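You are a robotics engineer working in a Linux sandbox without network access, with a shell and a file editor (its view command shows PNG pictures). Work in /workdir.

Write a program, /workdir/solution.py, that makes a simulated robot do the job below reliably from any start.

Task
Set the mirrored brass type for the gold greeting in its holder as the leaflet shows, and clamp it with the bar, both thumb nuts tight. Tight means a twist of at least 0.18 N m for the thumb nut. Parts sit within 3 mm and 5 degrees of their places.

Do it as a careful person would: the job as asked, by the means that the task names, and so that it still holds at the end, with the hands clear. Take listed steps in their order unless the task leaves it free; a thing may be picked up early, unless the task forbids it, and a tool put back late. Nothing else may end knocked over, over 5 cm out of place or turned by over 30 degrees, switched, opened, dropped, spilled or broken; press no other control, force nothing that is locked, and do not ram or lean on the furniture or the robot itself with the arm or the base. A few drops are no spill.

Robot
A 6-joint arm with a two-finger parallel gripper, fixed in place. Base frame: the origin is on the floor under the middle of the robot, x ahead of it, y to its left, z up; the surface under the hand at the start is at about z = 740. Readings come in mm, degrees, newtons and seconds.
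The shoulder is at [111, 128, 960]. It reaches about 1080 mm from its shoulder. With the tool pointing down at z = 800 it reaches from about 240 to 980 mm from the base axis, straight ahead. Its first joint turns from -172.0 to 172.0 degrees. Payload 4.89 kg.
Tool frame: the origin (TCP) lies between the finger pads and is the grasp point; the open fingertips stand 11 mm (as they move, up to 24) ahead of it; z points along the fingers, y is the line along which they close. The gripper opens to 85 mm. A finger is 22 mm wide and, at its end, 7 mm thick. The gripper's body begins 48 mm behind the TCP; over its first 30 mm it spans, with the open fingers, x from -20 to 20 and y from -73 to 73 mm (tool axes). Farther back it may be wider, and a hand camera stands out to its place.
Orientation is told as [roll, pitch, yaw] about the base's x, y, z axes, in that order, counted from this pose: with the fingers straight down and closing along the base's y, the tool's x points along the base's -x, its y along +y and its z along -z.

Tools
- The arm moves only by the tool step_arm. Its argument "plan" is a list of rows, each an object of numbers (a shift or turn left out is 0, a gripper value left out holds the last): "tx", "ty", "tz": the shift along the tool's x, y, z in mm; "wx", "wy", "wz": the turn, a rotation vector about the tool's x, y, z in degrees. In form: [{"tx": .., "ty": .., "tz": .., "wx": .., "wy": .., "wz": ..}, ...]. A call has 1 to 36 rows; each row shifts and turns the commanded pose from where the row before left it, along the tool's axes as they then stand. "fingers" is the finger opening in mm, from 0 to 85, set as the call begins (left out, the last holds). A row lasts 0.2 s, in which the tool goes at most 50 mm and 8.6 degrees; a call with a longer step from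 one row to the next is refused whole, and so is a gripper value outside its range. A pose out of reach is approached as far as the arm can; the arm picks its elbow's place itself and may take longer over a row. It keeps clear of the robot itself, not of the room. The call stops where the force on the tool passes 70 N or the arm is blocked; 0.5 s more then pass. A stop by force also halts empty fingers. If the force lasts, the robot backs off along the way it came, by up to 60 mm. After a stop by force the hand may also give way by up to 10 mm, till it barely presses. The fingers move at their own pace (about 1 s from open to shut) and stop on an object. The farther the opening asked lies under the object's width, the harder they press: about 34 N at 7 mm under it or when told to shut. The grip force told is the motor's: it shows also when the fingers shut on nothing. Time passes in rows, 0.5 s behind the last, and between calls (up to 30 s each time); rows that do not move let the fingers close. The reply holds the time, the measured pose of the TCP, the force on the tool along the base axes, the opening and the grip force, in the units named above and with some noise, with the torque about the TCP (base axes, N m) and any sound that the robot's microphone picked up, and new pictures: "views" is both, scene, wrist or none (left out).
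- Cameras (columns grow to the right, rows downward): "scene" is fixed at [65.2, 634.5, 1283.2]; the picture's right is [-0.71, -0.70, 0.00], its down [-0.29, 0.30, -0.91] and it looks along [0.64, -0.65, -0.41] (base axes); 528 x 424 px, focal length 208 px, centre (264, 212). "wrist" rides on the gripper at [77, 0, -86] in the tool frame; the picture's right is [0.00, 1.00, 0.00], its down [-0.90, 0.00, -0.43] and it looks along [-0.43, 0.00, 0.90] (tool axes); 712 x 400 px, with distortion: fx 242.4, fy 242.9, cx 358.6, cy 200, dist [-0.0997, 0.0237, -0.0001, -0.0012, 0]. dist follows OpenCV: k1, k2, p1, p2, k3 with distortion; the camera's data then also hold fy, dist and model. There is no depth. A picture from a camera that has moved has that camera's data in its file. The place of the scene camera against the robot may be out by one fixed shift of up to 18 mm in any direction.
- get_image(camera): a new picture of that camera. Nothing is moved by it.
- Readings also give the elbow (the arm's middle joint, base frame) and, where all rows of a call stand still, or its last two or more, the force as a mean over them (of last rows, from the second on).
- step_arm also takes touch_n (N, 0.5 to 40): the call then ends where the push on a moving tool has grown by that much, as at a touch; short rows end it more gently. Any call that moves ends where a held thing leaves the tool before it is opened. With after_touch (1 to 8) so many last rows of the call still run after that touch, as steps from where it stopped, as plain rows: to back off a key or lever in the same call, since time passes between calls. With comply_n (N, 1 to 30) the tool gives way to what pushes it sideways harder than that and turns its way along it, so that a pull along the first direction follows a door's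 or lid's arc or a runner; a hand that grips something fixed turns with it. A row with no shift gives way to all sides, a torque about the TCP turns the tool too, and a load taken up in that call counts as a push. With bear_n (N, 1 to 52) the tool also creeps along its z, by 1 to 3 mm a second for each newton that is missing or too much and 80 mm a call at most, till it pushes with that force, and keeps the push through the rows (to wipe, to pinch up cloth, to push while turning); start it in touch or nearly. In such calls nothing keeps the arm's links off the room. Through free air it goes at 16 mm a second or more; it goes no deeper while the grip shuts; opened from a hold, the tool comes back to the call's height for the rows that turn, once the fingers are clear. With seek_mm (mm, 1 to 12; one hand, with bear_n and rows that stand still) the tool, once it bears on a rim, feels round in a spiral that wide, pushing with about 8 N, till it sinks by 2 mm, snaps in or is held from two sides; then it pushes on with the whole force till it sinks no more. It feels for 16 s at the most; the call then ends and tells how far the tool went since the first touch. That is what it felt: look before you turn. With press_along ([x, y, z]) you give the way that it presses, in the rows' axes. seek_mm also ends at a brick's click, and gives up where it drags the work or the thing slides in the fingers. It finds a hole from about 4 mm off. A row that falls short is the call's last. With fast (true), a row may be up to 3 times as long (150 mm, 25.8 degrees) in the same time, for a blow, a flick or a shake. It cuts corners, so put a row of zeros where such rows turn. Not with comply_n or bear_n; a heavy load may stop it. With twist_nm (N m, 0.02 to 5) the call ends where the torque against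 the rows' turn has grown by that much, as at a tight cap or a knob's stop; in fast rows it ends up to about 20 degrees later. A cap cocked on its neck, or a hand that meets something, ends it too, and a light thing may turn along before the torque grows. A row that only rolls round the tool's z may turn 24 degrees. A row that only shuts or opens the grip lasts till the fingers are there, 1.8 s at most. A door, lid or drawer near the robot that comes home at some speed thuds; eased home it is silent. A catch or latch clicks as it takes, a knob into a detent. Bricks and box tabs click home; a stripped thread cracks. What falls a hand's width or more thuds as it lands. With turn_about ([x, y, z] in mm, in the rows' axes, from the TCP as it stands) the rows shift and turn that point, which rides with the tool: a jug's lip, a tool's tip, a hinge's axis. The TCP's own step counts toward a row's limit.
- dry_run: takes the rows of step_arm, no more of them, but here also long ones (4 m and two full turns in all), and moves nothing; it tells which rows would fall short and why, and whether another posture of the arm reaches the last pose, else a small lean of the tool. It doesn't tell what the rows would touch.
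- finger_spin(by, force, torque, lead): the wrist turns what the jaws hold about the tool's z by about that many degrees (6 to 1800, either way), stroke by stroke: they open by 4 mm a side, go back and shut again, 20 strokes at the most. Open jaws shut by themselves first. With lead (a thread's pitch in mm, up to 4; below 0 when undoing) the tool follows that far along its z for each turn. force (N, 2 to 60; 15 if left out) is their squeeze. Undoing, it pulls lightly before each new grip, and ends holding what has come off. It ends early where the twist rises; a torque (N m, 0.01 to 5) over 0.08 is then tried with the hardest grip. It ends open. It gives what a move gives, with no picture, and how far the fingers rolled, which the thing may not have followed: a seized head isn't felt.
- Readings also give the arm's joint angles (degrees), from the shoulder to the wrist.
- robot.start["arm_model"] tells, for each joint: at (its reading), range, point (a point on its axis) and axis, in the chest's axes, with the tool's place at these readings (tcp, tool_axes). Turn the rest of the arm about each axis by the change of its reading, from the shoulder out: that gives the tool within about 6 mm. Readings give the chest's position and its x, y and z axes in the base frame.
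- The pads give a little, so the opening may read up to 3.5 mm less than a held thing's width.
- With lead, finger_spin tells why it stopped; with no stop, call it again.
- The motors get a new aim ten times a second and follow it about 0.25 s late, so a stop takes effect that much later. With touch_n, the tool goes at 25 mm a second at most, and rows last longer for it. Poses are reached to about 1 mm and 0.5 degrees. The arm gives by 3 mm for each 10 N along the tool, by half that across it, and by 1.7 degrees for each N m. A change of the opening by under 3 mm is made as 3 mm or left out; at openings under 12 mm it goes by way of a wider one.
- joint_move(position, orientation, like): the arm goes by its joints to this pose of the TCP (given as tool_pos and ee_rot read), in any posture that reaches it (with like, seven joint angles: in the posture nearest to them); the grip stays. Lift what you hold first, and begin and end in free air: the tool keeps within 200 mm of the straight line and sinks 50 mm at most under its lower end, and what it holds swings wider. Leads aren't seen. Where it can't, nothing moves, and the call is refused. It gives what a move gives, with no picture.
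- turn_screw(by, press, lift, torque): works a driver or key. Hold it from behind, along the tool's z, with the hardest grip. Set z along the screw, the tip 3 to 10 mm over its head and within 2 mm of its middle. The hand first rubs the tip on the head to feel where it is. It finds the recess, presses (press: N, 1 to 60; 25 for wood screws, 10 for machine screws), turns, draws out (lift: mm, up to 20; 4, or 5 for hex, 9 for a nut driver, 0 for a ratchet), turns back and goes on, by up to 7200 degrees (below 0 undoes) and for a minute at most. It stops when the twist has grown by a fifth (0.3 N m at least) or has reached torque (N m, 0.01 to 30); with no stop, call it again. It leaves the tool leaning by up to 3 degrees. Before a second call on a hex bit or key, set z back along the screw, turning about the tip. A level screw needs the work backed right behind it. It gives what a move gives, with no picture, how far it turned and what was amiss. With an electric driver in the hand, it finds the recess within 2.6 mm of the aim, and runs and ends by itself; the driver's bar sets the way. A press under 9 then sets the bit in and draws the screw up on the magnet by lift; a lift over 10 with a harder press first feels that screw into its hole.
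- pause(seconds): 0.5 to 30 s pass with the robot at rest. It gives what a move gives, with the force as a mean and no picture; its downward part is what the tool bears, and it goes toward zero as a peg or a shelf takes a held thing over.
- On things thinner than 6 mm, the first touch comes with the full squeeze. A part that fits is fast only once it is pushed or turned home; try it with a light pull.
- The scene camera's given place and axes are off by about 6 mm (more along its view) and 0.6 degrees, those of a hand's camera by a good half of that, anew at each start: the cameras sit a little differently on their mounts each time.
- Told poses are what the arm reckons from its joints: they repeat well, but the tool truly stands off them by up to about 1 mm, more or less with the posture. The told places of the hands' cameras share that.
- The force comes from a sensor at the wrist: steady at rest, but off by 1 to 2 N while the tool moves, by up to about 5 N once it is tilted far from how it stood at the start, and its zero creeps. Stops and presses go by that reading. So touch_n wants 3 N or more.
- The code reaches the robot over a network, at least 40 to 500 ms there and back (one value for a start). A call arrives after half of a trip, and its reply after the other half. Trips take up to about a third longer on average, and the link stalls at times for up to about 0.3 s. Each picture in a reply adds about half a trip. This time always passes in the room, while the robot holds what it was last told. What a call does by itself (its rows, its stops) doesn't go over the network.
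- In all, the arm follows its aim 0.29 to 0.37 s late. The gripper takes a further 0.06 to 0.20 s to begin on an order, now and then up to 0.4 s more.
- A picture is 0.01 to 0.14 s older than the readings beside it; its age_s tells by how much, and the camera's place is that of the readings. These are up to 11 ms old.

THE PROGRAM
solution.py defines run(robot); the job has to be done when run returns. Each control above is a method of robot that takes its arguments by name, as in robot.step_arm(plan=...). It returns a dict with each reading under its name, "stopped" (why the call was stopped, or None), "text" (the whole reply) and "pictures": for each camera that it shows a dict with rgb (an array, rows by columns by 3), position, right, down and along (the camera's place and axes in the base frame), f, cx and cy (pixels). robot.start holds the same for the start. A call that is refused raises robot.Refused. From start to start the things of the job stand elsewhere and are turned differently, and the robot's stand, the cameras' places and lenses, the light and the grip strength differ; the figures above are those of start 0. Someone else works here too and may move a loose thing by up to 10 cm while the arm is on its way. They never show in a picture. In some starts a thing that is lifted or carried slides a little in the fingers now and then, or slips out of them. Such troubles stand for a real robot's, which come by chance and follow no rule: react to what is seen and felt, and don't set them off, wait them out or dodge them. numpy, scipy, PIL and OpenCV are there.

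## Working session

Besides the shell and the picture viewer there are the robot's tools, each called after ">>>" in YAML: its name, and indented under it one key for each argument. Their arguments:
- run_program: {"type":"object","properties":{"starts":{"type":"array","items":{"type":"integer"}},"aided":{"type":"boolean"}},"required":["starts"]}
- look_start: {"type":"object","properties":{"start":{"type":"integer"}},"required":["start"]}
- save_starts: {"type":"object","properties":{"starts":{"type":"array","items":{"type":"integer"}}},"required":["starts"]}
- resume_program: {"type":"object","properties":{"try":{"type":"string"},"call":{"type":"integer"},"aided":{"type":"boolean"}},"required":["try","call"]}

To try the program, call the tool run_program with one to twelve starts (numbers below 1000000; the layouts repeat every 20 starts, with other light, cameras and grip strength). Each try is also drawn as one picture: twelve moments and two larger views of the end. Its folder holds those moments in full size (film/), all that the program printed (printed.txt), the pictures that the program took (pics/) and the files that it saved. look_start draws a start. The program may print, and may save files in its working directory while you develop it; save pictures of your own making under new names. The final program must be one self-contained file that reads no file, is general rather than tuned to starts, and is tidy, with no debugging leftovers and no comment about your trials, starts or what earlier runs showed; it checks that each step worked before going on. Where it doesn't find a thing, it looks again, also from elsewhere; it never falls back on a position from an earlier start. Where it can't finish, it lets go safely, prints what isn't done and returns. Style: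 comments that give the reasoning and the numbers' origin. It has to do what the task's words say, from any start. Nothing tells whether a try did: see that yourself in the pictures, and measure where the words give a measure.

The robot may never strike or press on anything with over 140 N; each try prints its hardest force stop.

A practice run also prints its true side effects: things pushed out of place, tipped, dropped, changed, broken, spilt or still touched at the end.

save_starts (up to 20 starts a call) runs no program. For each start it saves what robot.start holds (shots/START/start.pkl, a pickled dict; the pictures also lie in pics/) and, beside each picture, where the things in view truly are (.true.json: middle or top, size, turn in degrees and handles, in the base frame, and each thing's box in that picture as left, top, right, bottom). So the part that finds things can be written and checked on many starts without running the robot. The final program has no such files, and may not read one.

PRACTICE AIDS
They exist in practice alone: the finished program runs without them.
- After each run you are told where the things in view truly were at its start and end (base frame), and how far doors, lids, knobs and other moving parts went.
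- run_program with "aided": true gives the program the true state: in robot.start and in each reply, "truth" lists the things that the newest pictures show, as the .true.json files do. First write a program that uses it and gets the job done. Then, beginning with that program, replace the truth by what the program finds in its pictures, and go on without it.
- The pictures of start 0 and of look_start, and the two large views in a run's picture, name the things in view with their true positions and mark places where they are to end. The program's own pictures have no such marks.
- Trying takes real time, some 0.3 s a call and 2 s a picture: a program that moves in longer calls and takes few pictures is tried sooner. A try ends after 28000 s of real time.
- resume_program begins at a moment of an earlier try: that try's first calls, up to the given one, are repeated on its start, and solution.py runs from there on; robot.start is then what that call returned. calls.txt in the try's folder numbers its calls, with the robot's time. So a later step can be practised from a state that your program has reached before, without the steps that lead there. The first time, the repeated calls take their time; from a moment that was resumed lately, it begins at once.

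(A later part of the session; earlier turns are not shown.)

View /tmp/m.png

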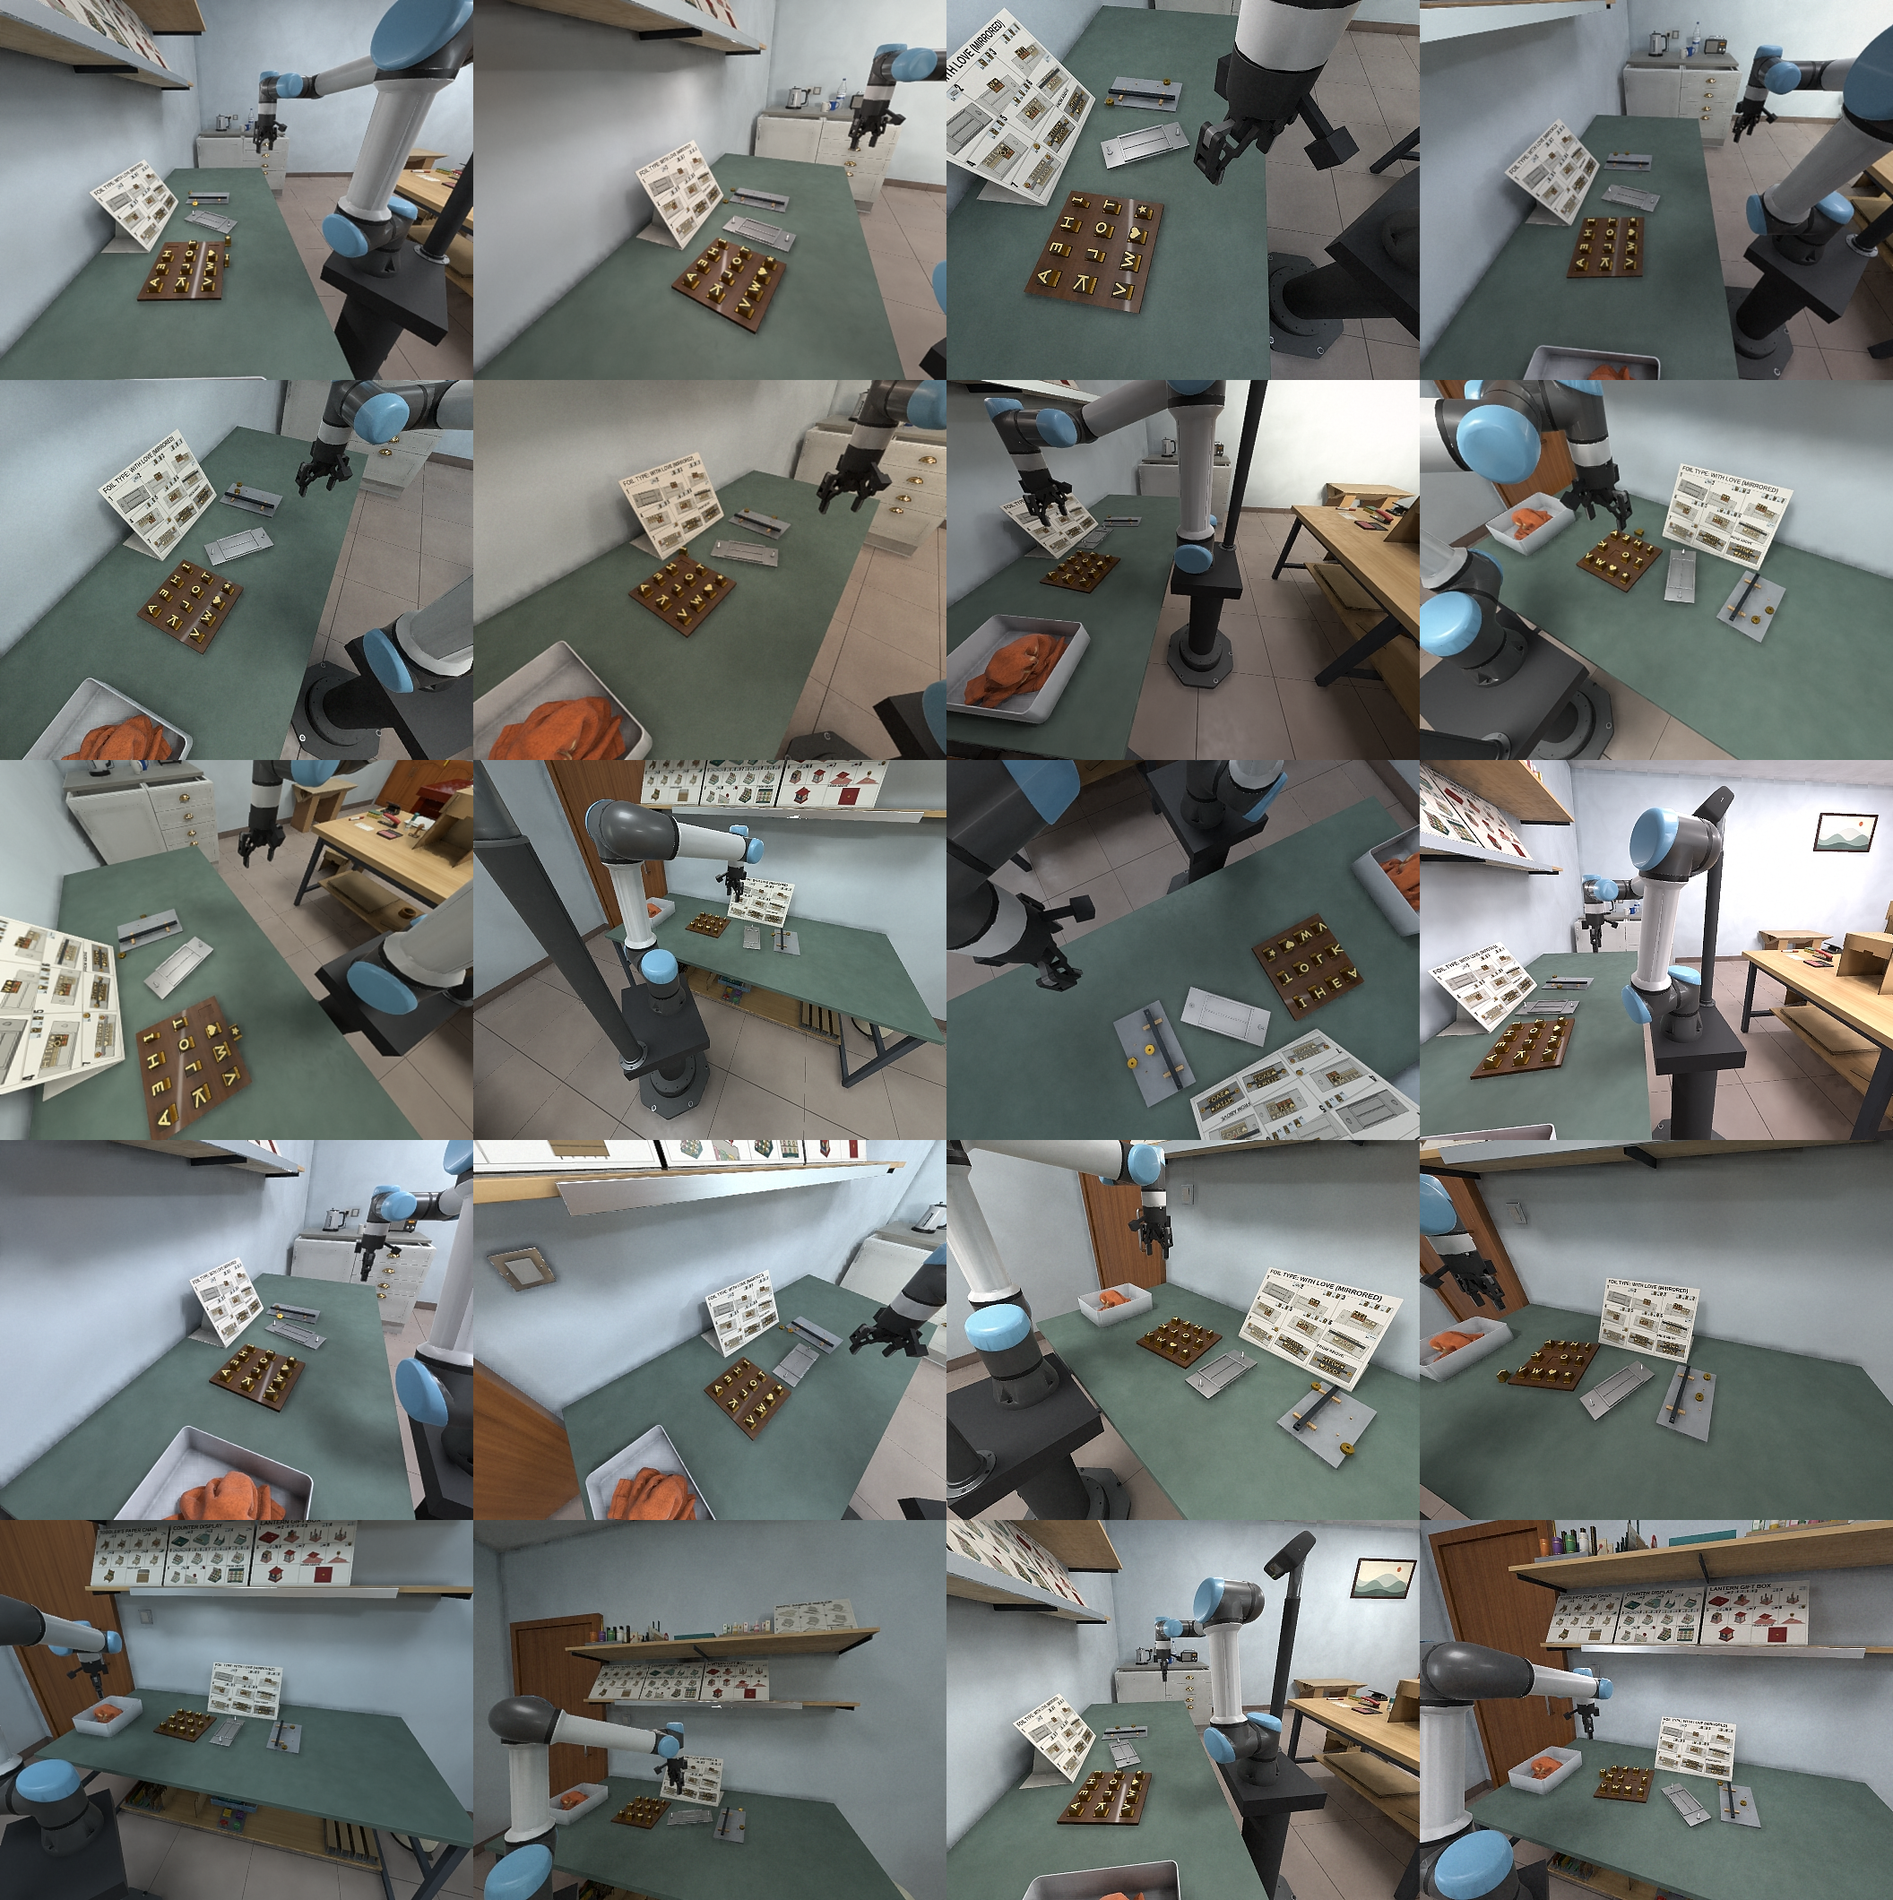

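```bash
mkdir -p /workdir/dev && cd /workdir/dev && cat > base.py <<'EOF'
import numpy as np, cv2, pickle, json
from scipy.spatial.transform import Rotation as Rot
R0=np.diag([-1.,1.,-1.])
def rot_of(rpy): return Rot.from_euler('xyz',rpy,degrees=True).as_matrix()@R0
def down(yaw,pitch=0,roll=0): return rot_of([roll,pitch,yaw])
class Cam:
    def __init__(s,p):
        s.rgb=p.get('rgb'); s.o=np.array(p['position'],float)
        M=np.array([p['right'],p['down'],p['along']],float)
        u,_,vt=np.linalg.svd(M); s.M=u@vt
        s.K=np.array([[p['f'],0,p['cx']],[0,p.get('fy',p['f']),p['cy']],[0,0,1.]])
        s.d=np.array(p.get('dist',[0,0,0,0,0]),float)
    def proj(s,P):
        q=(np.asarray(P,float)-s.o)@s.M.T
        x,y=q[...,0]/q[...,2],q[...,1]/q[...,2]
        k1,k2,p1,p2,k3=s.d; r=x*x+y*y; g=1+r*(k1+r*(k2+r*k3))
        xd=x*g+2*p1*x*y+p2*(r+2*x*x); yd=y*g+p1*(r+2*y*y)+2*p2*x*y
        return np.stack([s.K[0,0]*xd+s.K[0,2],s.K[1,1]*yd+s.K[1,2]],-1)
    def ray(s,uv):
        uv=np.asarray(uv,float)
        n=cv2.undistortPointsIter(uv.reshape(-1,1,2),s.K,s.d,None,None,(3,30,1e-6)).reshape(-1,2)
        return (np.c_[n,np.ones(len(n))]@s.M).reshape(uv.shape[:-1]+(3,))
    def onz(s,uv,z):
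        r=s.ray(uv); return s.o+r*((z-s.o[2])/r[...,2])[...,None]
class Arm:
    def __init__(s,robot):
        s.r=robot; s.take(robot.start)
    def take(s,rep):
        s.rep=rep; s.p=np.array(rep['tool_pos'],float); s.R=rot_of(rep['ee_rot']); return rep
    def rows(s,p,R,p0=None,Ra=None,step=45,astep=8):
        p0=s.p if p0 is None else p0; Ra=s.R if Ra is None else Ra
        rv=Rot.from_matrix(Ra.T@R).as_rotvec(degrees=True)
        n=int(max(1,np.ceil(np.linalg.norm(p-p0)/step),np.ceil(np.linalg.norm(rv)/astep)))
        out=[];Rc=Ra
        for i in range(n):
            t=Rc.T@((p-p0)/n); w=rv/n
            out.append(dict(tx=t[0],ty=t[1],tz=t[2],wx=w[0],wy=w[1],wz=w[2]))
            Rc=Rc@Rot.from_rotvec(w,degrees=True).as_matrix()
        return [{k:float(v) for k,v in r.items()} for r in out]
    def go(s,p,R,step=45,**kw):
        rows=s.rows(np.array(p,float),R,step=step)
        rep=s.take(s.r.step_arm(plan=rows+[{}] if len(rows)<36 and 'touch_n' not in kw else rows,**kw))
        print('go',np.round(p,1),'->',rep['tool_pos'],rep['ee_rot'],'F',rep['force'],rep['stopped'],'t',rep['t'])
        return rep
EOF
cat > ex1.py <<'EOF'
def run(robot):
    a=Arm(robot)
    print(robot.start.keys())
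    a.go([560,-250,1050],down(0),views='both')
    print(a.rep['text'])
    a.go([620,-250,1020],down(0,-25),views='both')
    a.go([680,-250,960],down(0,-25),views='both',fingers=0)
    print(a.rep['text'])
    a.go([680,-250,960],down(0,-25),views='both',fingers=85)
    a.go([520,-280,900],down(0,0),views='both',fingers=85)
    a.go([520,-280,900],down(0,25),views='both',fingers=85)
    a.go([520,-30,900],down(0,25),views='both',fingers=85)
    a.go([580,-540,900],down(0,25),views='both',fingers=85)
EOF
cat base.py ex1.py > ../solution.py
python3 -c "
from base import *
d=pickle.load(open('../shots/7/start.pkl','rb'))
c=Cam(d['pictures']['wrist']); s=Cam(d['pictures']['scene'])
cv2.imwrite('/tmp/a.png',cv2.resize(s.rgb,None,fx=2,fy=2)[:,:,::-1])
print(c.onz([[205,288],[372,290]],740))
"
```

```text
[[ 786.52057477 -541.49649403  740.        ]
 [ 783.00747917 -121.1565904   740.        ]]
```

>>> run_program:
  starts: [7]
  aided: true

```text
start 7: the program ran to its end; ended at 16 s after 8 calls; force stops 0; side effects: none; picture: runs/003_start7/film.png
truly, at the start (base frame, mm): type holder middle [613.0, -282.0, 760.0], turned 23.0 degrees; brass star block middle [485.0, -115.0, 763.0], turned -92.0 degrees; letter w block middle [489.0, 5.0, 763.0], turned -92.0 degrees; letter i block middle [649.0, -121.0, 763.0], turned -92.0 degrees; letter t block middle [567.0, -118.0, 763.0], turned -92.0 degrees; letter h block middle [651.0, -61.0, 763.0], turned -92.0 degrees; letter l block middle [735.0, -14.0, 750.0], turned -4.0 degrees; letter o block middle [569.0, -58.0, 763.0], turned -92.0 degrees; letter v block middle [491.0, 65.0, 763.0], turned -92.0 degrees; letter e block middle [653.0, -1.0, 763.0], turned -92.0 degrees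; brass heart block middle [487.0, -55.0, 763.0], turned -92.0 degrees; clamp bar middle [626.0, -519.0, 764.0], turned -6.0 degrees; thumb nut middle [614.0, -605.0, 755.0], turned -45.0 degrees; thumb nut middle [556.0, -575.0, 755.0], turned -64.0 degrees; type board middle [570.0, -28.0, 746.0], turned -92.0 degrees; letter k block middle [573.0, 62.0, 763.0], turned -92.0 degrees
truly, at the end (base frame, mm): type holder middle [613.0, -282.0, 760.0], turned 23.0 degrees; brass star block middle [485.0, -115.0, 763.0], turned -92.0 degrees; letter w block middle [489.0, 5.0, 763.0], turned -92.0 degrees; letter i block middle [649.0, -121.0, 763.0], turned -92.0 degrees; letter t block middle [567.0, -118.0, 763.0], turned -92.0 degrees; letter h block middle [651.0, -61.0, 763.0], turned -92.0 degrees; letter o block middle [569.0, -58.0, 763.0], turned -92.0 degrees; letter v block middle [491.0, 65.0, 763.0], turned -92.0 degrees; brass heart block middle [487.0, -55.0, 763.0], turned -92.0 degrees; clamp bar middle [626.0, -519.0, 764.0], turned -6.0 degrees; thumb nut middle [614.0, -605.0, 755.0], turned -45.0 degrees; thumb nut middle [556.0, -575.0, 755.0], turned -64.0 degrees; clamp board middle [623.0, -549.0, 749.0], turned -96.0 degrees; leaflet middle [872.0, -316.0, 873.0], turned -89.0 degrees
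dict_keys(['stopped', 'text', 't', 'tool_pos', 'ee_rot', 'force', 'moment', 'finger_gap', 'gripper_force', 'joint angles', 'elbow', 'chest position', 'chest axes', 'truth', 'pictures', 'arm_model'])
go [ 560 -250 1050] -> [559.7, -249.7, 1049.9] [-0.1, 0.0, -0.1] F [-0.5, 0.0, 0.3] None t 1.6
t: 1.6
tool_pos: [559.7, -249.7, 1049.9]
ee_rot: [-0.1, 0.0, -0.1]
force: [-0.5, 0.0, 0.3]
moment: [0.0, -0.04, 0.01]
finger_gap: 85.2
gripper_force: 0.0
joint angles: [-40.4, 8.2, 0.0, 94.9, 103.1, 90.1, -40.3]
elbow: [111.1, -34.0, 1381.0]
joints allow a turn about the tool's z of: [210.0, -130.0]
chest position: [0.0, -0.1, 960.2]
chest axes: [[1.0, 0.0, 0.0], [0.0, 1.0, 0.0], [0.0, 0.0, 1.0]]
go [ 620 -250 1020] -> [620.0, -250.3, 1019.6] [-0.1, -25.0, -0.1] F [-1.1, 0.1, -0.8] None t 3.4
go [ 680 -250  960] -> [680.4, -249.8, 960.7] [0.2, -25.0, 0.2] F [-1.3, -0.2, -0.7] None t 5.3
t: 5.3
tool_pos: [680.4, -249.8, 960.7]
ee_rot: [0.2, -25.0, 0.2]
force: [-1.3, -0.2, -0.7]
moment: [0.04, -0.16, 0.05]
finger_gap: 0.0
gripper_force: 30.9
joint angles: [-39.3, 19.0, 0.0, 104.4, 143.1, 74.3, -36.7]
elbow: [171.0, -82.0, 1362.0]
joints allow a turn about the tool's z of: [210.0, -130.0]
chest position: [0.0, -0.1, 960.2]
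chest axes: [[1.0, 0.0, 0.0], [0.0, 1.0, 0.0], [0.0, 0.0, 1.0]]
go [ 680 -250  960] -> [679.6, -250.2, 959.6] [0.1, -25.0, -0.1] F [-1.1, -0.1, -1.1] None t 6.4
go [ 520 -280  900] -> [519.5, -279.7, 899.9] [0.1, 0.0, -0.1] F [0.0, 0.1, 0.0] None t 8.1
go [ 520 -280  900] -> [520.9, -280.6, 900.4] [-0.3, 24.9, 0.0] F [0.6, 0.1, 0.8] None t 9.8
go [520 -30 900] -> [519.9, -29.1, 899.7] [-0.1, 25.1, 0.1] F [0.7, -0.2, 0.6] None t 12.0
go [ 580 -540  900] -> [577.6, -540.2, 898.8] [0.3, 25.2, -0.3] F [0.1, 0.7, 1.4] None t 15.5
```

```bash
cd /workdir && ls runs/003_start7 runs/003_start7/pics; cat runs/003_start7/calls.txt | cut -c1-200; python3 -c "
import cv2,numpy as np,glob
fs=sorted(glob.glob('runs/003_start7/pics/*wrist.png'))
ims=[cv2.imread(f) for f in fs]
print(fs)
while len(ims)%3: ims.append(ims[0]*0)
cv2.imwrite('/tmp/m.png',np.vstack([np.hstack(ims[i:i+3]) for i in range(0,len(ims),3)]))
"
```

```text
runs/003_start7:
calls.txt
film
film.png
pics
printed.txt
solution.py

runs/003_start7/pics:
000_scene.json
000_scene.png
000_wrist.json
000_wrist.png
001_scene.json
001_scene.png
001_wrist.json
001_wrist.png
002_scene.json
002_scene.png
002_wrist.json
002_wrist.png
003_scene.json
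003_scene.png
003_wrist.json
003_wrist.png
004_scene.json
004_scene.png
004_wrist.json
004_wrist.png
005_scene.json
005_scene.png
005_wrist.json
005_wrist.png
006_scene.json
006_scene.png
006_wrist.json
006_wrist.png
007_scene.json
007_scene.png
007_wrist.json
007_wrist.png
008_scene.json
008_scene.png
008_wrist.json
008_wrist.png
1 1.6 s step_arm
2 3.4 s step_arm
3 5.3 s step_arm
4 6.4 s step_arm
5 8.1 s step_arm
6 9.8 s step_arm
7 12.0 s step_arm
8 15.5 s step_arm
['runs/003_start7/pics/000_wrist.png', 'runs/003_start7/pics/001_wrist.png', 'runs/003_start7/pics/002_wrist.png', 'runs/003_start7/pics/003_wrist.png', 'runs/003_start7/pics/004_wrist.png', 'runs/003_start7/pics/005_wrist.png', 'runs/003_start7/pics/006_wrist.png', 'runs/003_start7/pics/007_wrist.png', 'runs/003_start7/pics/008_wrist.png']
```

View /tmp/m.png

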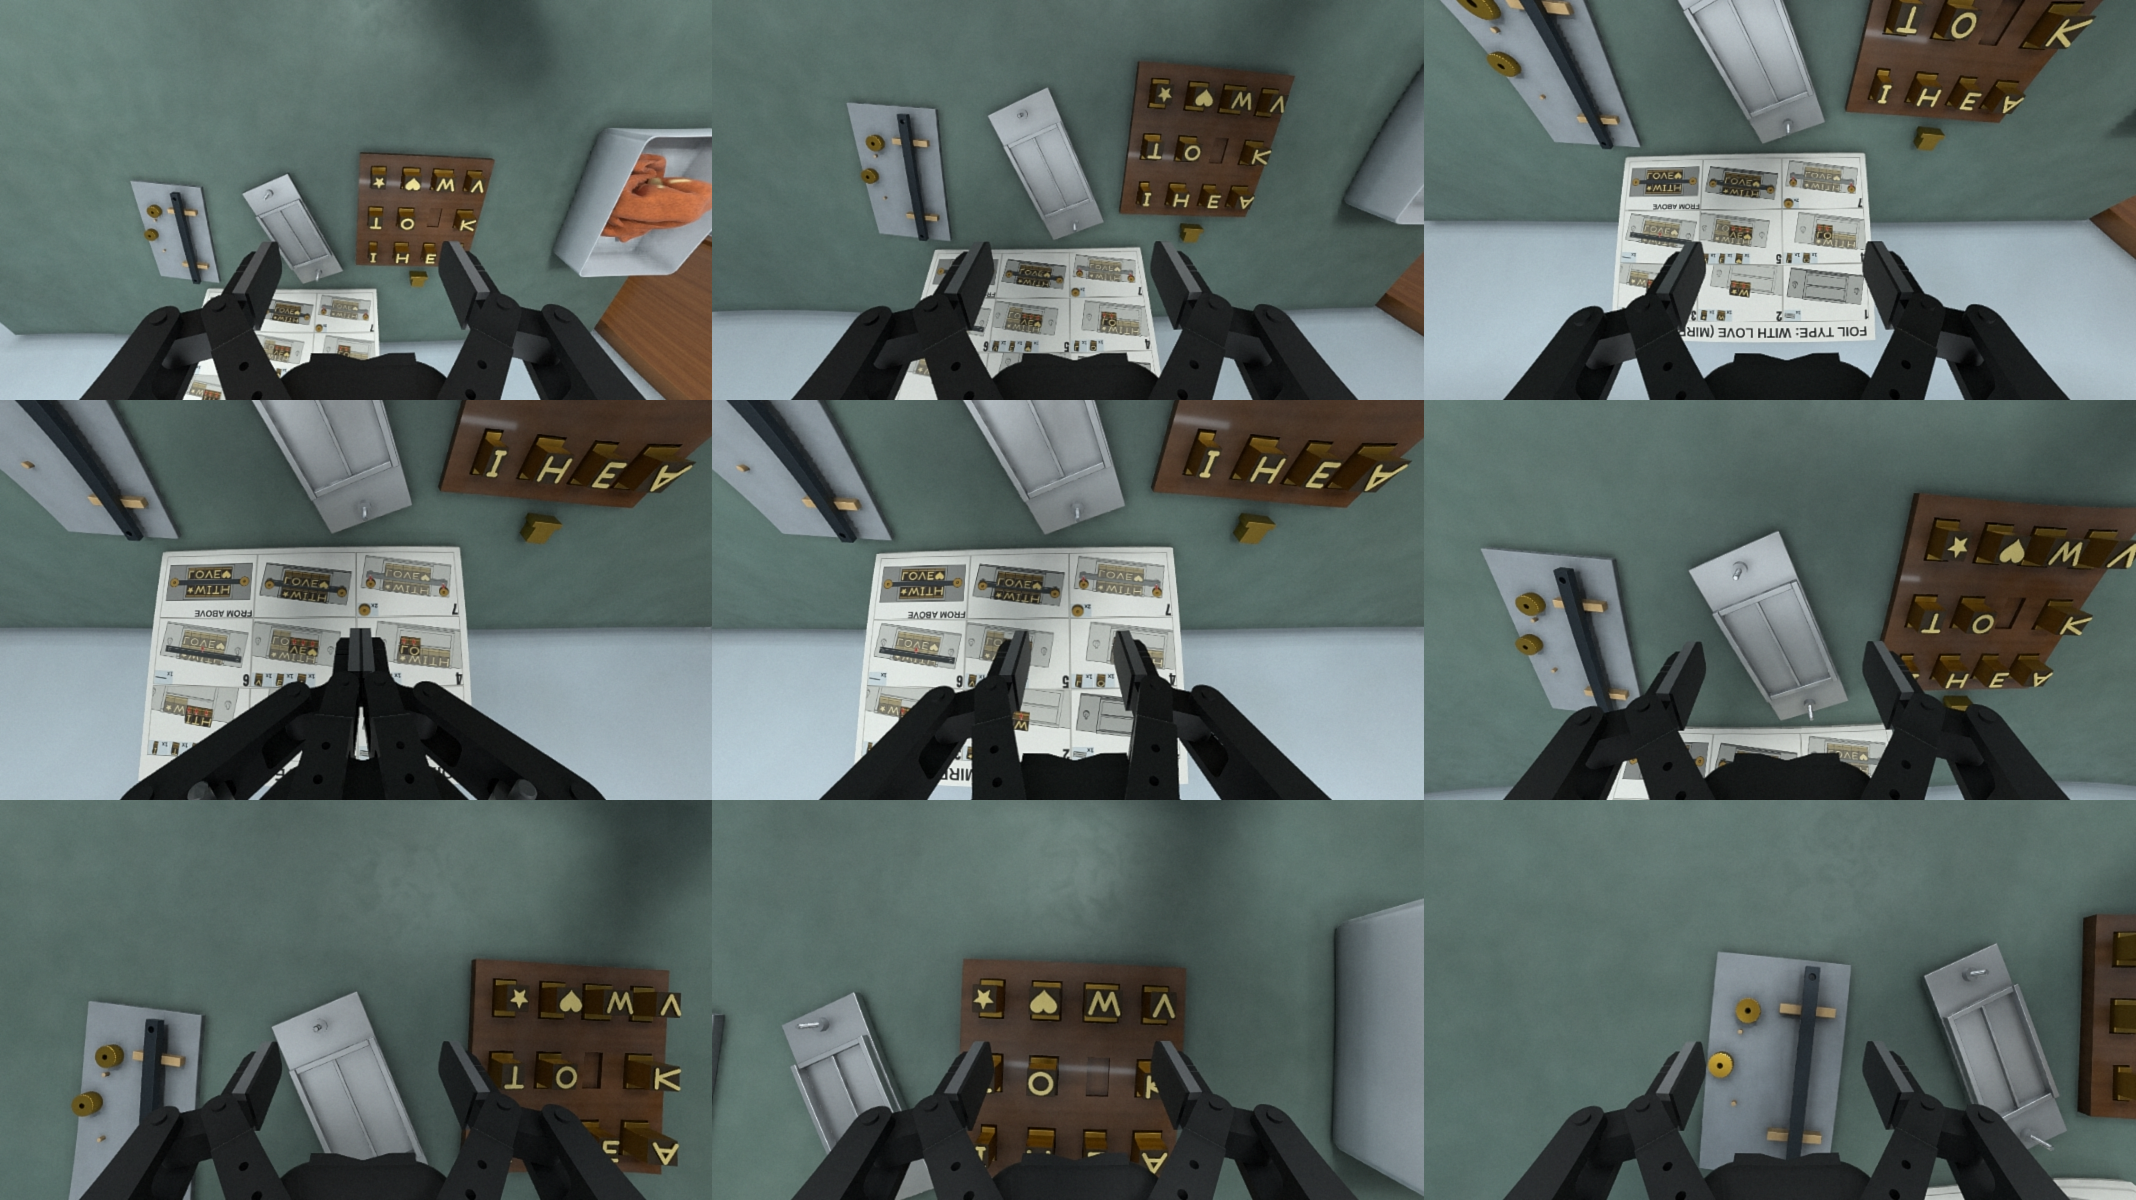

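```bash
cd /workdir/dev && cat > ex2.py <<'EOF'
def run(robot):
    a=Arm(robot)
    a.go([560,-250,1050],down(0))
    rep=a.go([600,-316,1020],down(0,-31),views='wrist')
    print([t for t in rep['truth'] if t['name']=='leaflet'] if isinstance(rep['truth'],list) else rep['truth'])
    c=np.array([872,-316,873.]); up=np.array([0.547,0,0.837]); n=np.array([-0.837,0,0.547])
    R=down(0,-31.5)
    for v in (80,-15,-105):
        for u in (135,0,-135):
            cam=c+up*(v+40)+np.array([0,u,0])+n*165
            a.go(cam-R@np.array([77,0,-86.]),R,views='wrist')
EOF
cat base.py ex2.py > ../solution.py
```

```text
(no output)
```

>>> run_program:
  starts: [7]
  aided: true

```text
start 7: the program ran to its end; ended at 20 s after 11 calls; force stops 0; side effects: none; picture: runs/004_start7/film.png
truly, at the start (base frame, mm): type holder middle [613.0, -282.0, 760.0], turned 23.0 degrees; brass star block middle [485.0, -115.0, 763.0], turned -92.0 degrees; letter w block middle [489.0, 5.0, 763.0], turned -92.0 degrees; letter i block middle [649.0, -121.0, 763.0], turned -92.0 degrees; letter t block middle [567.0, -118.0, 763.0], turned -92.0 degrees; letter h block middle [651.0, -61.0, 763.0], turned -92.0 degrees; letter l block middle [735.0, -14.0, 750.0], turned -4.0 degrees; letter o block middle [569.0, -58.0, 763.0], turned -92.0 degrees; letter v block middle [491.0, 65.0, 763.0], turned -92.0 degrees; letter e block middle [653.0, -1.0, 763.0], turned -92.0 degrees; brass heart block middle [487.0, -55.0, 763.0], turned -92.0 degrees; clamp bar middle [626.0, -519.0, 764.0], turned -6.0 degrees; thumb nut middle [614.0, -605.0, 755.0], turned -45.0 degrees; thumb nut middle [556.0, -575.0, 755.0], turned -64.0 degrees; type board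 middle [570.0, -28.0, 746.0], turned -92.0 degrees; letter k block middle [573.0, 62.0, 763.0], turned -92.0 degrees
truly, at the end (base frame, mm): type holder middle [613.0, -282.0, 760.0], turned 23.0 degrees; brass star block middle [485.0, -115.0, 763.0], turned -92.0 degrees; letter w block middle [489.0, 5.0, 763.0], turned -92.0 degrees; letter i block middle [649.0, -121.0, 763.0], turned -92.0 degrees; letter t block middle [567.0, -118.0, 763.0], turned -92.0 degrees; letter h block middle [651.0, -61.0, 763.0], turned -92.0 degrees; letter o block middle [569.0, -58.0, 763.0], turned -92.0 degrees; letter v block middle [491.0, 65.0, 763.0], turned -92.0 degrees; letter e block middle [653.0, -1.0, 763.0], turned -92.0 degrees; brass heart block middle [487.0, -55.0, 763.0], turned -92.0 degrees; clamp bar middle [626.0, -519.0, 764.0], turned -6.0 degrees; thumb nut middle [614.0, -605.0, 755.0], turned -45.0 degrees; thumb nut middle [556.0, -575.0, 755.0], turned -64.0 degrees; leaflet middle [872.0, -316.0, 873.0], turned -89.0 degrees; clamp board middle [623.0, -549.0, 749.0], turned -96.0 degrees
go [ 560 -250 1050] -> [559.8, -250.0, 1049.7] [-0.1, 0.0, -0.1] F [-0.6, -0.2, 0.2] None t 1.6
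go [ 600 -316 1020] -> [600.2, -316.6, 1020.7] [0.0, -31.1, 0.1] F [-1.3, 0.0, -1.3] None t 3.5
[{'name': 'leaflet', 'centre': [872.0, -316.0, 873.0], 'size': [420.0, 193.0, 265.0], 'yaw': -89.0, 'tilt': 0, 'foot_top_z': [740.0, 1005.0]}]
go [ 910.1 -181.  1030.6] -> [909.8, -180.6, 1029.6] [-0.1, -31.2, 0.1] F [-1.0, -0.2, -0.9] None t 6.0
go [ 910.1 -316.  1030.6] -> [909.8, -316.9, 1030.4] [0.1, -31.7, 0.0] F [-1.2, 0.4, -0.8] None t 7.7
go [ 910.1 -451.  1030.6] -> [909.4, -450.6, 1030.6] [0.2, -31.7, 0.0] F [-1.1, -0.4, -1.0] None t 9.2
go [ 858.2 -181.   951.1] -> [859.4, -181.1, 950.5] [-0.3, -31.5, -0.3] F [-1.2, -0.2, -1.4] None t 11.4
go [ 858.2 -316.   951.1] -> [858.6, -316.6, 951.0] [0.2, -31.1, 0.0] F [-0.5, 0.1, -0.7] None t 13.1
go [ 858.2 -451.   951.1] -> [858.4, -450.6, 951.4] [-0.1, -31.7, 0.0] F [-1.0, 0.4, -1.2] None t 14.5
go [ 808.9 -181.   875.8] -> [808.2, -180.9, 875.6] [-0.2, -31.7, 0.1] F [-1.2, -0.5, -1.1] None t 16.8
go [ 808.9 -316.   875.8] -> [809.3, -316.6, 875.2] [0.4, -31.4, -0.2] F [-0.7, 0.0, -1.0] None t 18.5
go [ 808.9 -451.   875.8] -> [808.8, -451.0, 876.5] [-0.1, -31.5, 0.1] F [-1.6, 0.3, -1.1] None t 20.0
```

```bash
cd /workdir && python3 -c "
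import cv2,numpy as np,glob
fs=sorted(glob.glob('runs/004_start7/pics/*wrist.png'))[2:]
ims=[cv2.resize(cv2.imread(f)[20:270,210:510][::-1,::-1],None,fx=2.2,fy=2.2,interpolation=cv2.INTER_CUBIC) for f in fs]
print(fs)
cv2.imwrite('/tmp/m.png',np.vstack([np.hstack(ims[i:i+3]) for i in range(0,len(ims),3)]))
"
```

```text
['runs/004_start7/pics/003_wrist.png', 'runs/004_start7/pics/005_wrist.png', 'runs/004_start7/pics/006_wrist.png', 'runs/004_start7/pics/007_wrist.png', 'runs/004_start7/pics/009_wrist.png', 'runs/004_start7/pics/010_wrist.png', 'runs/004_start7/pics/011_wrist.png', 'runs/004_start7/pics/013_wrist.png', 'runs/004_start7/pics/014_wrist.png']
```

View /tmp/m.png

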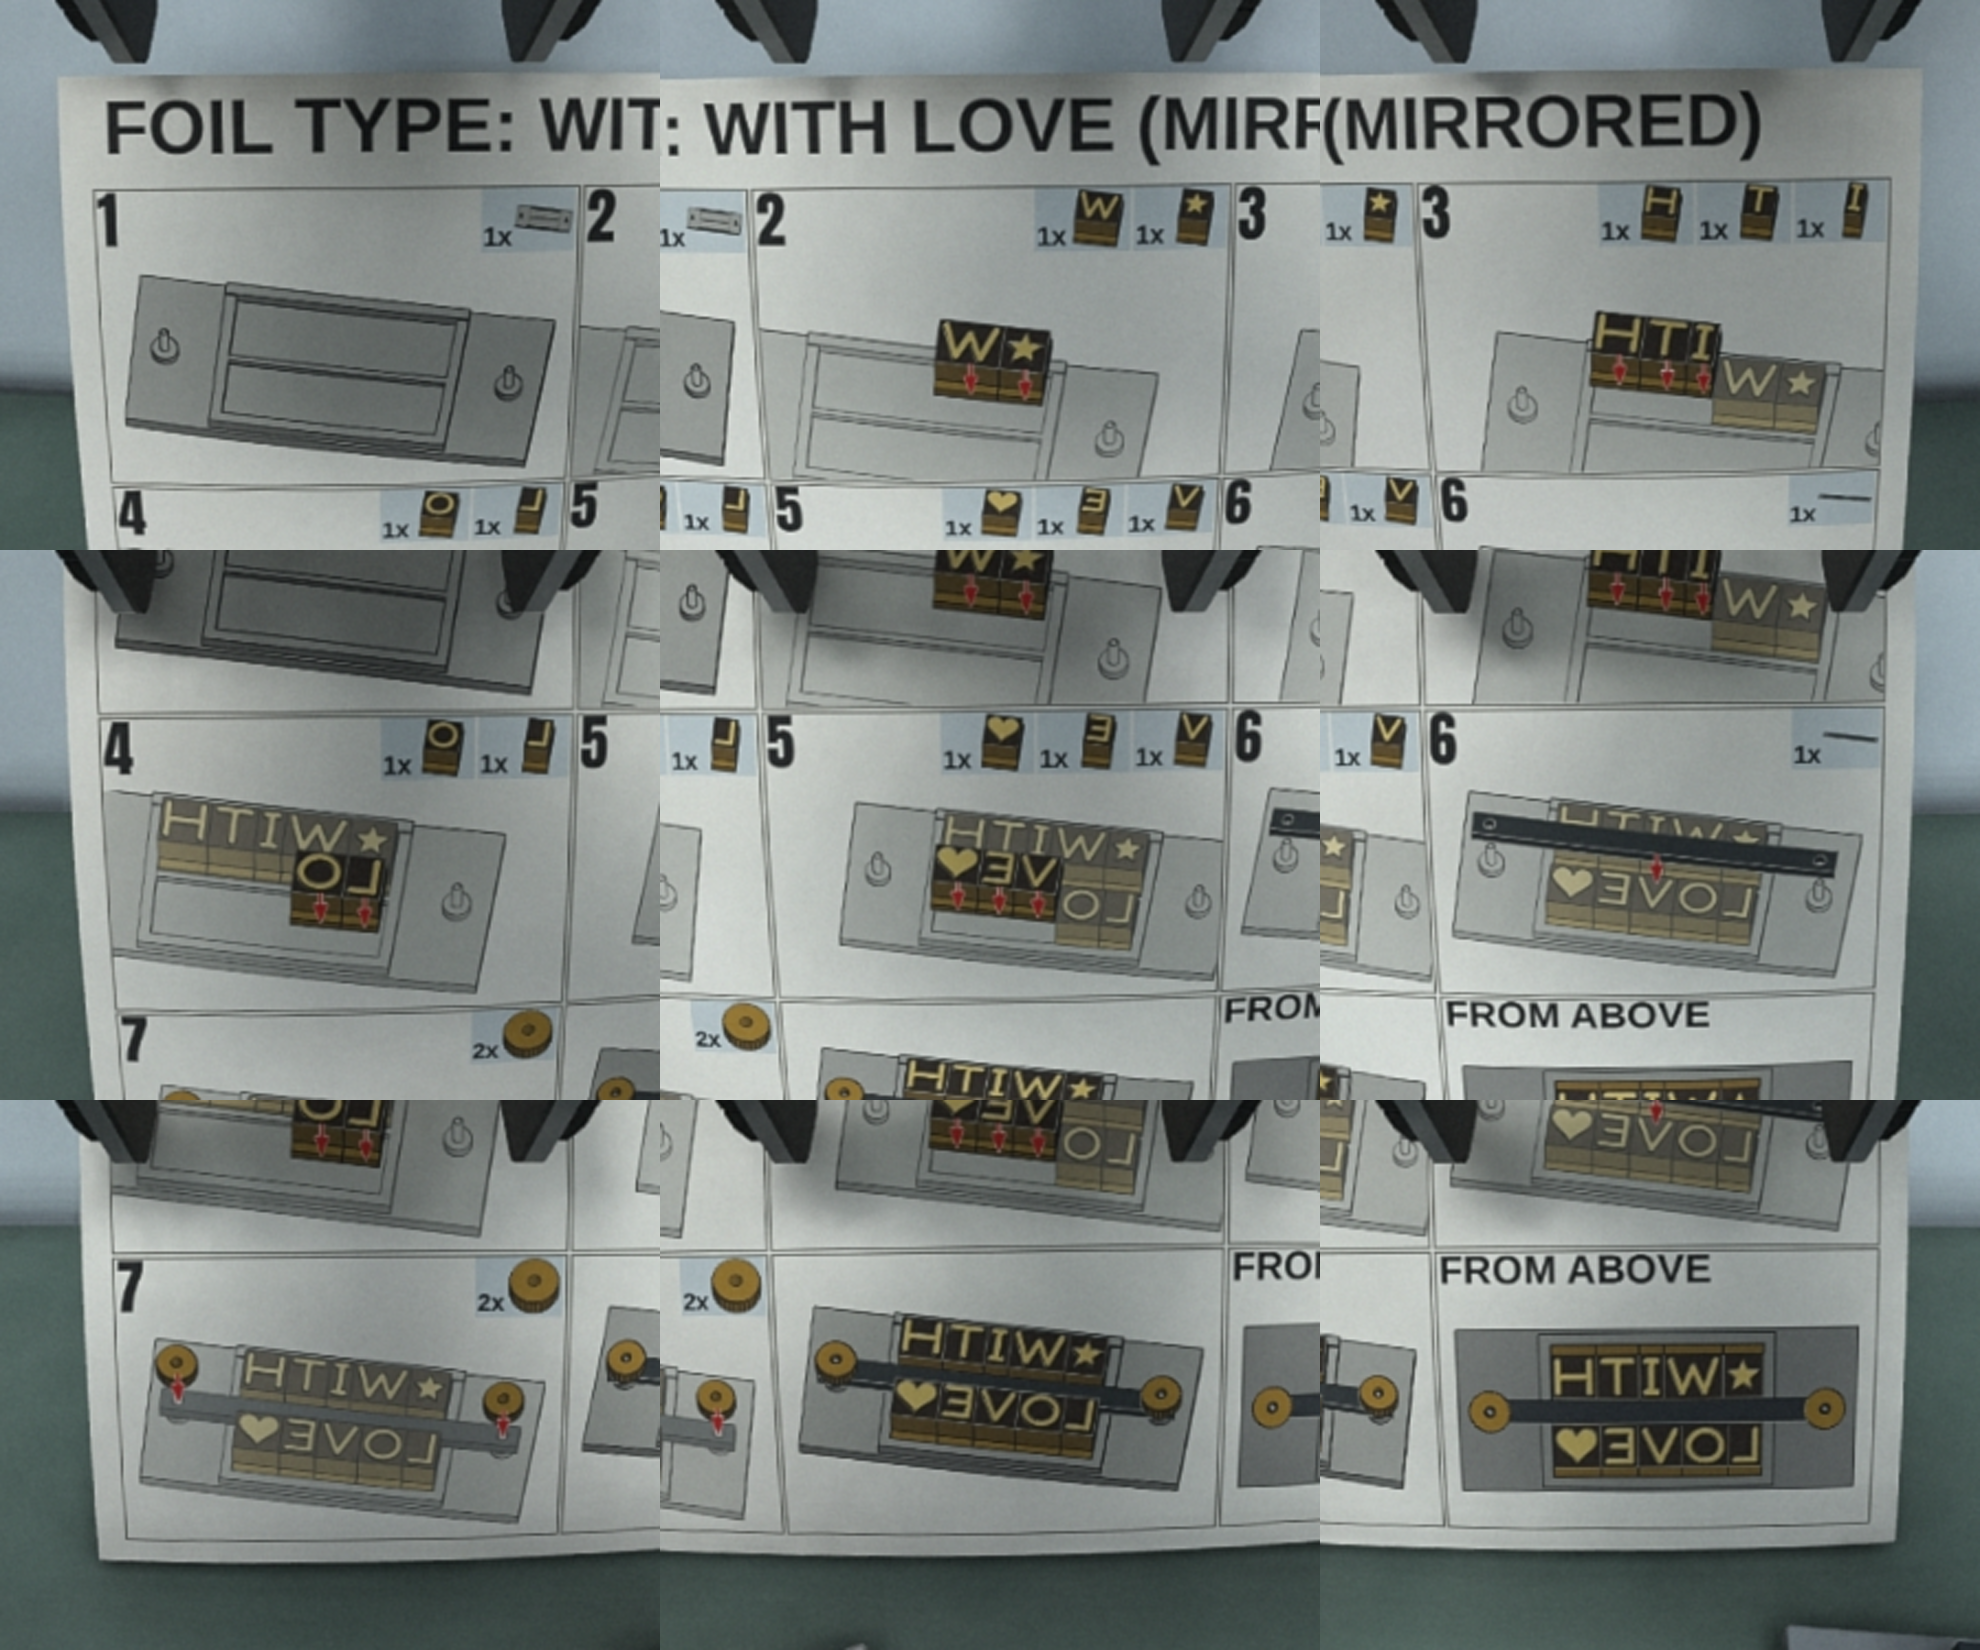

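```bash
cd /workdir/dev && cat > ex3.py <<'EOF'
def run(robot):
    a=Arm(robot)
    def view(P,yaw,pitch,dist,up=18,safe=True):
        R=down(yaw,pitch)
        ang=np.radians(25.5-up)
        d=R@np.array([-np.sin(ang),0,np.cos(ang)])
        cam=np.array(P,float)-d*dist
        tcp=cam-R@np.array([77,0,-86.])
        if safe:
            a.go([a.p[0],a.p[1],max(a.p[2],900)],a.R)
            a.go([tcp[0],tcp[1],max(tcp[2],900)],R)
        a.go(tcp,R,views='wrist')
    H=[613,-282,750]
    view(H,23,0,170)
    view(H,113,0,150)
    view(H,-67,0,150)
    view(H,113,-45,130,up=12)
    view(H,-67,-45,130,up=12)
    view([540,-313,755],23,-50,100,up=5)
    view([540,-313,755],-67,0,140,up=15)
    # blocks
    view([487,-55,770],-2,-45,100,up=12)
    view([487,-115,770],88,-55,90,up=10)
    view([735,-14,750],-90,0,125,up=20)
    view([735,-14,750],-90,-40,115,up=20)
    view([569,-28,770],0,0,150,up=20)
    # bar + nuts
    view([626,-540,760],-6,0,150,up=20)
    view([585,-590,755],-6,-45,100,up=15)
    view([540,-510,760],-90,-45,100,up=15)
    view([540,-510,760],-6,0,125,up=20)
EOF
cat base.py ex3.py > ../solution.py
```

```text
(no output)
```

>>> run_program:
  starts: [7]

```text
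start 7: the program ran to its end; ended at 90 s after 48 calls; force stops 0; side effects: none; picture: runs/005_start7/film.png
truly, at the start (base frame, mm): type holder middle [613.0, -282.0, 760.0], turned 23.0 degrees; brass star block middle [485.0, -115.0, 763.0], turned -92.0 degrees; letter w block middle [489.0, 5.0, 763.0], turned -92.0 degrees; letter i block middle [649.0, -121.0, 763.0], turned -92.0 degrees; letter t block middle [567.0, -118.0, 763.0], turned -92.0 degrees; letter h block middle [651.0, -61.0, 763.0], turned -92.0 degrees; letter l block middle [735.0, -14.0, 750.0], turned -4.0 degrees; letter o block middle [569.0, -58.0, 763.0], turned -92.0 degrees; letter v block middle [491.0, 65.0, 763.0], turned -92.0 degrees; letter e block middle [653.0, -1.0, 763.0], turned -92.0 degrees; brass heart block middle [487.0, -55.0, 763.0], turned -92.0 degrees; clamp bar middle [626.0, -519.0, 764.0], turned -6.0 degrees; thumb nut middle [614.0, -605.0, 755.0], turned -45.0 degrees; thumb nut middle [556.0, -575.0, 755.0], turned -64.0 degrees; type board middle [570.0, -28.0, 746.0], turned -92.0 degrees; letter k block middle [573.0, 62.0, 763.0], turned -92.0 degrees
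truly, at the end (base frame, mm): type holder middle [613.0, -282.0, 760.0], turned 23.0 degrees; brass star block middle [485.0, -115.0, 763.0], turned -92.0 degrees; letter w block middle [489.0, 5.0, 763.0], turned -92.0 degrees; letter t block middle [567.0, -118.0, 763.0], turned -92.0 degrees; letter o block middle [569.0, -58.0, 763.0], turned -92.0 degrees; letter v block middle [491.0, 65.0, 763.0], turned -92.0 degrees; brass heart block middle [487.0, -55.0, 763.0], turned -92.0 degrees; clamp bar middle [626.0, -519.0, 764.0], turned -6.0 degrees; thumb nut middle [614.0, -605.0, 755.0], turned -45.0 degrees; thumb nut middle [556.0, -575.0, 755.0], turned -64.0 degrees; clamp board middle [623.0, -549.0, 749.0], turned -96.0 degrees; leaflet middle [872.0, -316.0, 873.0], turned -89.0 degrees
17.  -56.  815.9] -> [516.2, -56.3, 816.3] [0.1, -44.8, -2.3] F [-1.7, 0.1, -1.1] None t 40.6
go [516.2 -56.3 900. ] -> [516.8, -56.9, 900.0] [0.1, -44.8, -2.3] F [-1.5, -0.3, -1.9] None t 42.7
go [488.  -85.2 900. ] -> [488.3, -84.5, 899.6] [0.0, -55.3, 88.2] F [-2.6, 0.5, 2.1] None t 46.8
go [488.  -85.2 813.8] -> [488.0, -85.9, 813.4] [0.1, -54.8, 87.9] F [-3.0, 0.1, 2.5] None t 48.0
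go [488.  -85.9 900. ] -> [487.8, -85.6, 900.8] [0.1, -54.6, 87.8] F [-2.8, 0.1, 2.1] None t 49.3
go [735. -79. 900.] -> [735.1, -77.8, 900.0] [0.0, 0.1, -89.9] F [-0.4, -0.2, -0.4] None t 54.8
go [735.  -79.  788.4] -> [735.3, -79.6, 787.8] [0.0, 0.1, -89.8] F [0.2, 0.3, 0.3] None t 56.4
go [735.3 -79.6 900. ] -> [735.1, -79.4, 900.8] [0.0, 0.1, -89.8] F [0.1, 0.1, -0.5] None t 58.1
go [735.  -46.2 900. ] -> [735.1, -46.1, 899.9] [0.5, -39.9, -90.3] F [1.1, -0.6, -1.9] None t 60.1
go [735.  -46.2 814.2] -> [734.6, -47.1, 813.5] [-0.3, -40.1, -89.8] F [1.4, -0.5, -1.5] None t 61.4
go [734.6 -47.1 900. ] -> [734.7, -47.0, 900.8] [-0.3, -40.0, -89.8] F [1.1, 0.1, -2.0] None t 62.7
go [631.6 -28.  900. ] -> [632.3, -27.9, 899.5] [-0.1, -0.3, -0.2] F [-0.1, 0.1, -0.1] None t 66.2
go [631.6 -28.  833.3] -> [631.1, -27.4, 833.2] [0.0, 0.3, 0.2] F [-0.2, 0.1, 0.0] None t 67.5
go [631.1 -27.4 900. ] -> [630.4, -27.3, 900.1] [0.0, 0.3, 0.2] F [-0.5, -0.1, -0.7] None t 68.8
go [ 688.3 -546.5  900. ] -> [687.5, -547.2, 900.7] [-0.1, -0.2, -6.1] F [-0.1, 1.2, -0.2] None t 72.0
go [ 688.3 -546.5  823.3] -> [688.0, -545.9, 823.3] [0.2, 0.1, -6.0] F [-0.2, 0.0, 0.0] None t 73.3
go [ 688.  -545.9  900. ] -> [687.9, -546.2, 899.7] [0.2, 0.0, -6.0] F [-0.1, 0.1, -0.3] None t 74.5
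go [ 617.7 -593.4  900. ] -> [617.7, -593.0, 900.5] [-0.1, -44.7, -6.1] F [-1.7, 0.0, -1.5] None t 76.6
go [ 617.7 -593.4  805.3] -> [618.0, -593.4, 805.5] [-0.1, -44.8, -6.1] F [-1.4, -0.3, -1.3] None t 78.0
go [ 618.  -593.4  900. ] -> [617.1, -593.6, 900.2] [-0.2, -44.9, -5.6] F [-1.1, 0.2, -1.9] None t 79.5
go [ 540.  -542.8  900. ] -> [540.9, -542.5, 899.5] [0.2, -45.3, -90.1] F [1.6, -0.9, -1.8] None t 82.6
go [ 540.  -542.8  810.3] -> [539.5, -542.5, 810.5] [0.4, -44.6, -90.3] F [1.0, -0.8, -1.7] None t 83.9
go [ 539.5 -542.5  900. ] -> [540.4, -541.9, 900.1] [0.4, -44.6, -90.2] F [1.6, -0.7, -2.2] None t 85.1
go [ 604.7 -516.8  900. ] -> [604.6, -517.6, 899.6] [0.0, 0.0, -6.2] F [-0.7, -0.4, 0.4] None t 88.4
go [ 604.7 -516.8  798.4] -> [604.4, -516.9, 797.8] [0.0, 0.0, -6.3] F [-0.5, -0.4, 0.1] None t 89.8
```

```bash
cd /workdir && cat > dev/mont.py <<'EOF'
import cv2,numpy as np,glob,sys
def mont(ims,n,out='/tmp/m.png'):
    ims=list(ims)
    while len(ims)%n: ims.append(ims[0]*0)
    cv2.imwrite(out,np.vstack([np.hstack(ims[i:i+n]) for i in range(0,len(ims),n)]))
EOF
python3 -c "
import sys; sys.path.insert(0,'dev')
from mont import *
fs=sorted(glob.glob('runs/005_start7/pics/*wrist.png'))[1:]
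print([f[-13:-10] for f in fs])
ims=[cv2.convertScaleAbs(cv2.resize(cv2.imread(f)[0:300,110:610],None,fx=1.9,fy=1.9,interpolation=cv2.INTER_CUBIC),alpha=1.25) for f in fs]
mont(ims[1:7],2)
ims=[cv2.convertScaleAbs(cv2.resize(cv2.imread(f)[0:300,110:610],None,fx=1.9,fy=1.9,interpolation=cv2.INTER_CUBIC),alpha=1.7) for f in fs]
mont(ims[7:11]+ims[13:15],2,'/tmp/m2.png')
"
```

```text
['003', '007', '011', '015', '018', '022', '026', '030', '035', '039', '043', '047', '051', '054', '058', '062']
```

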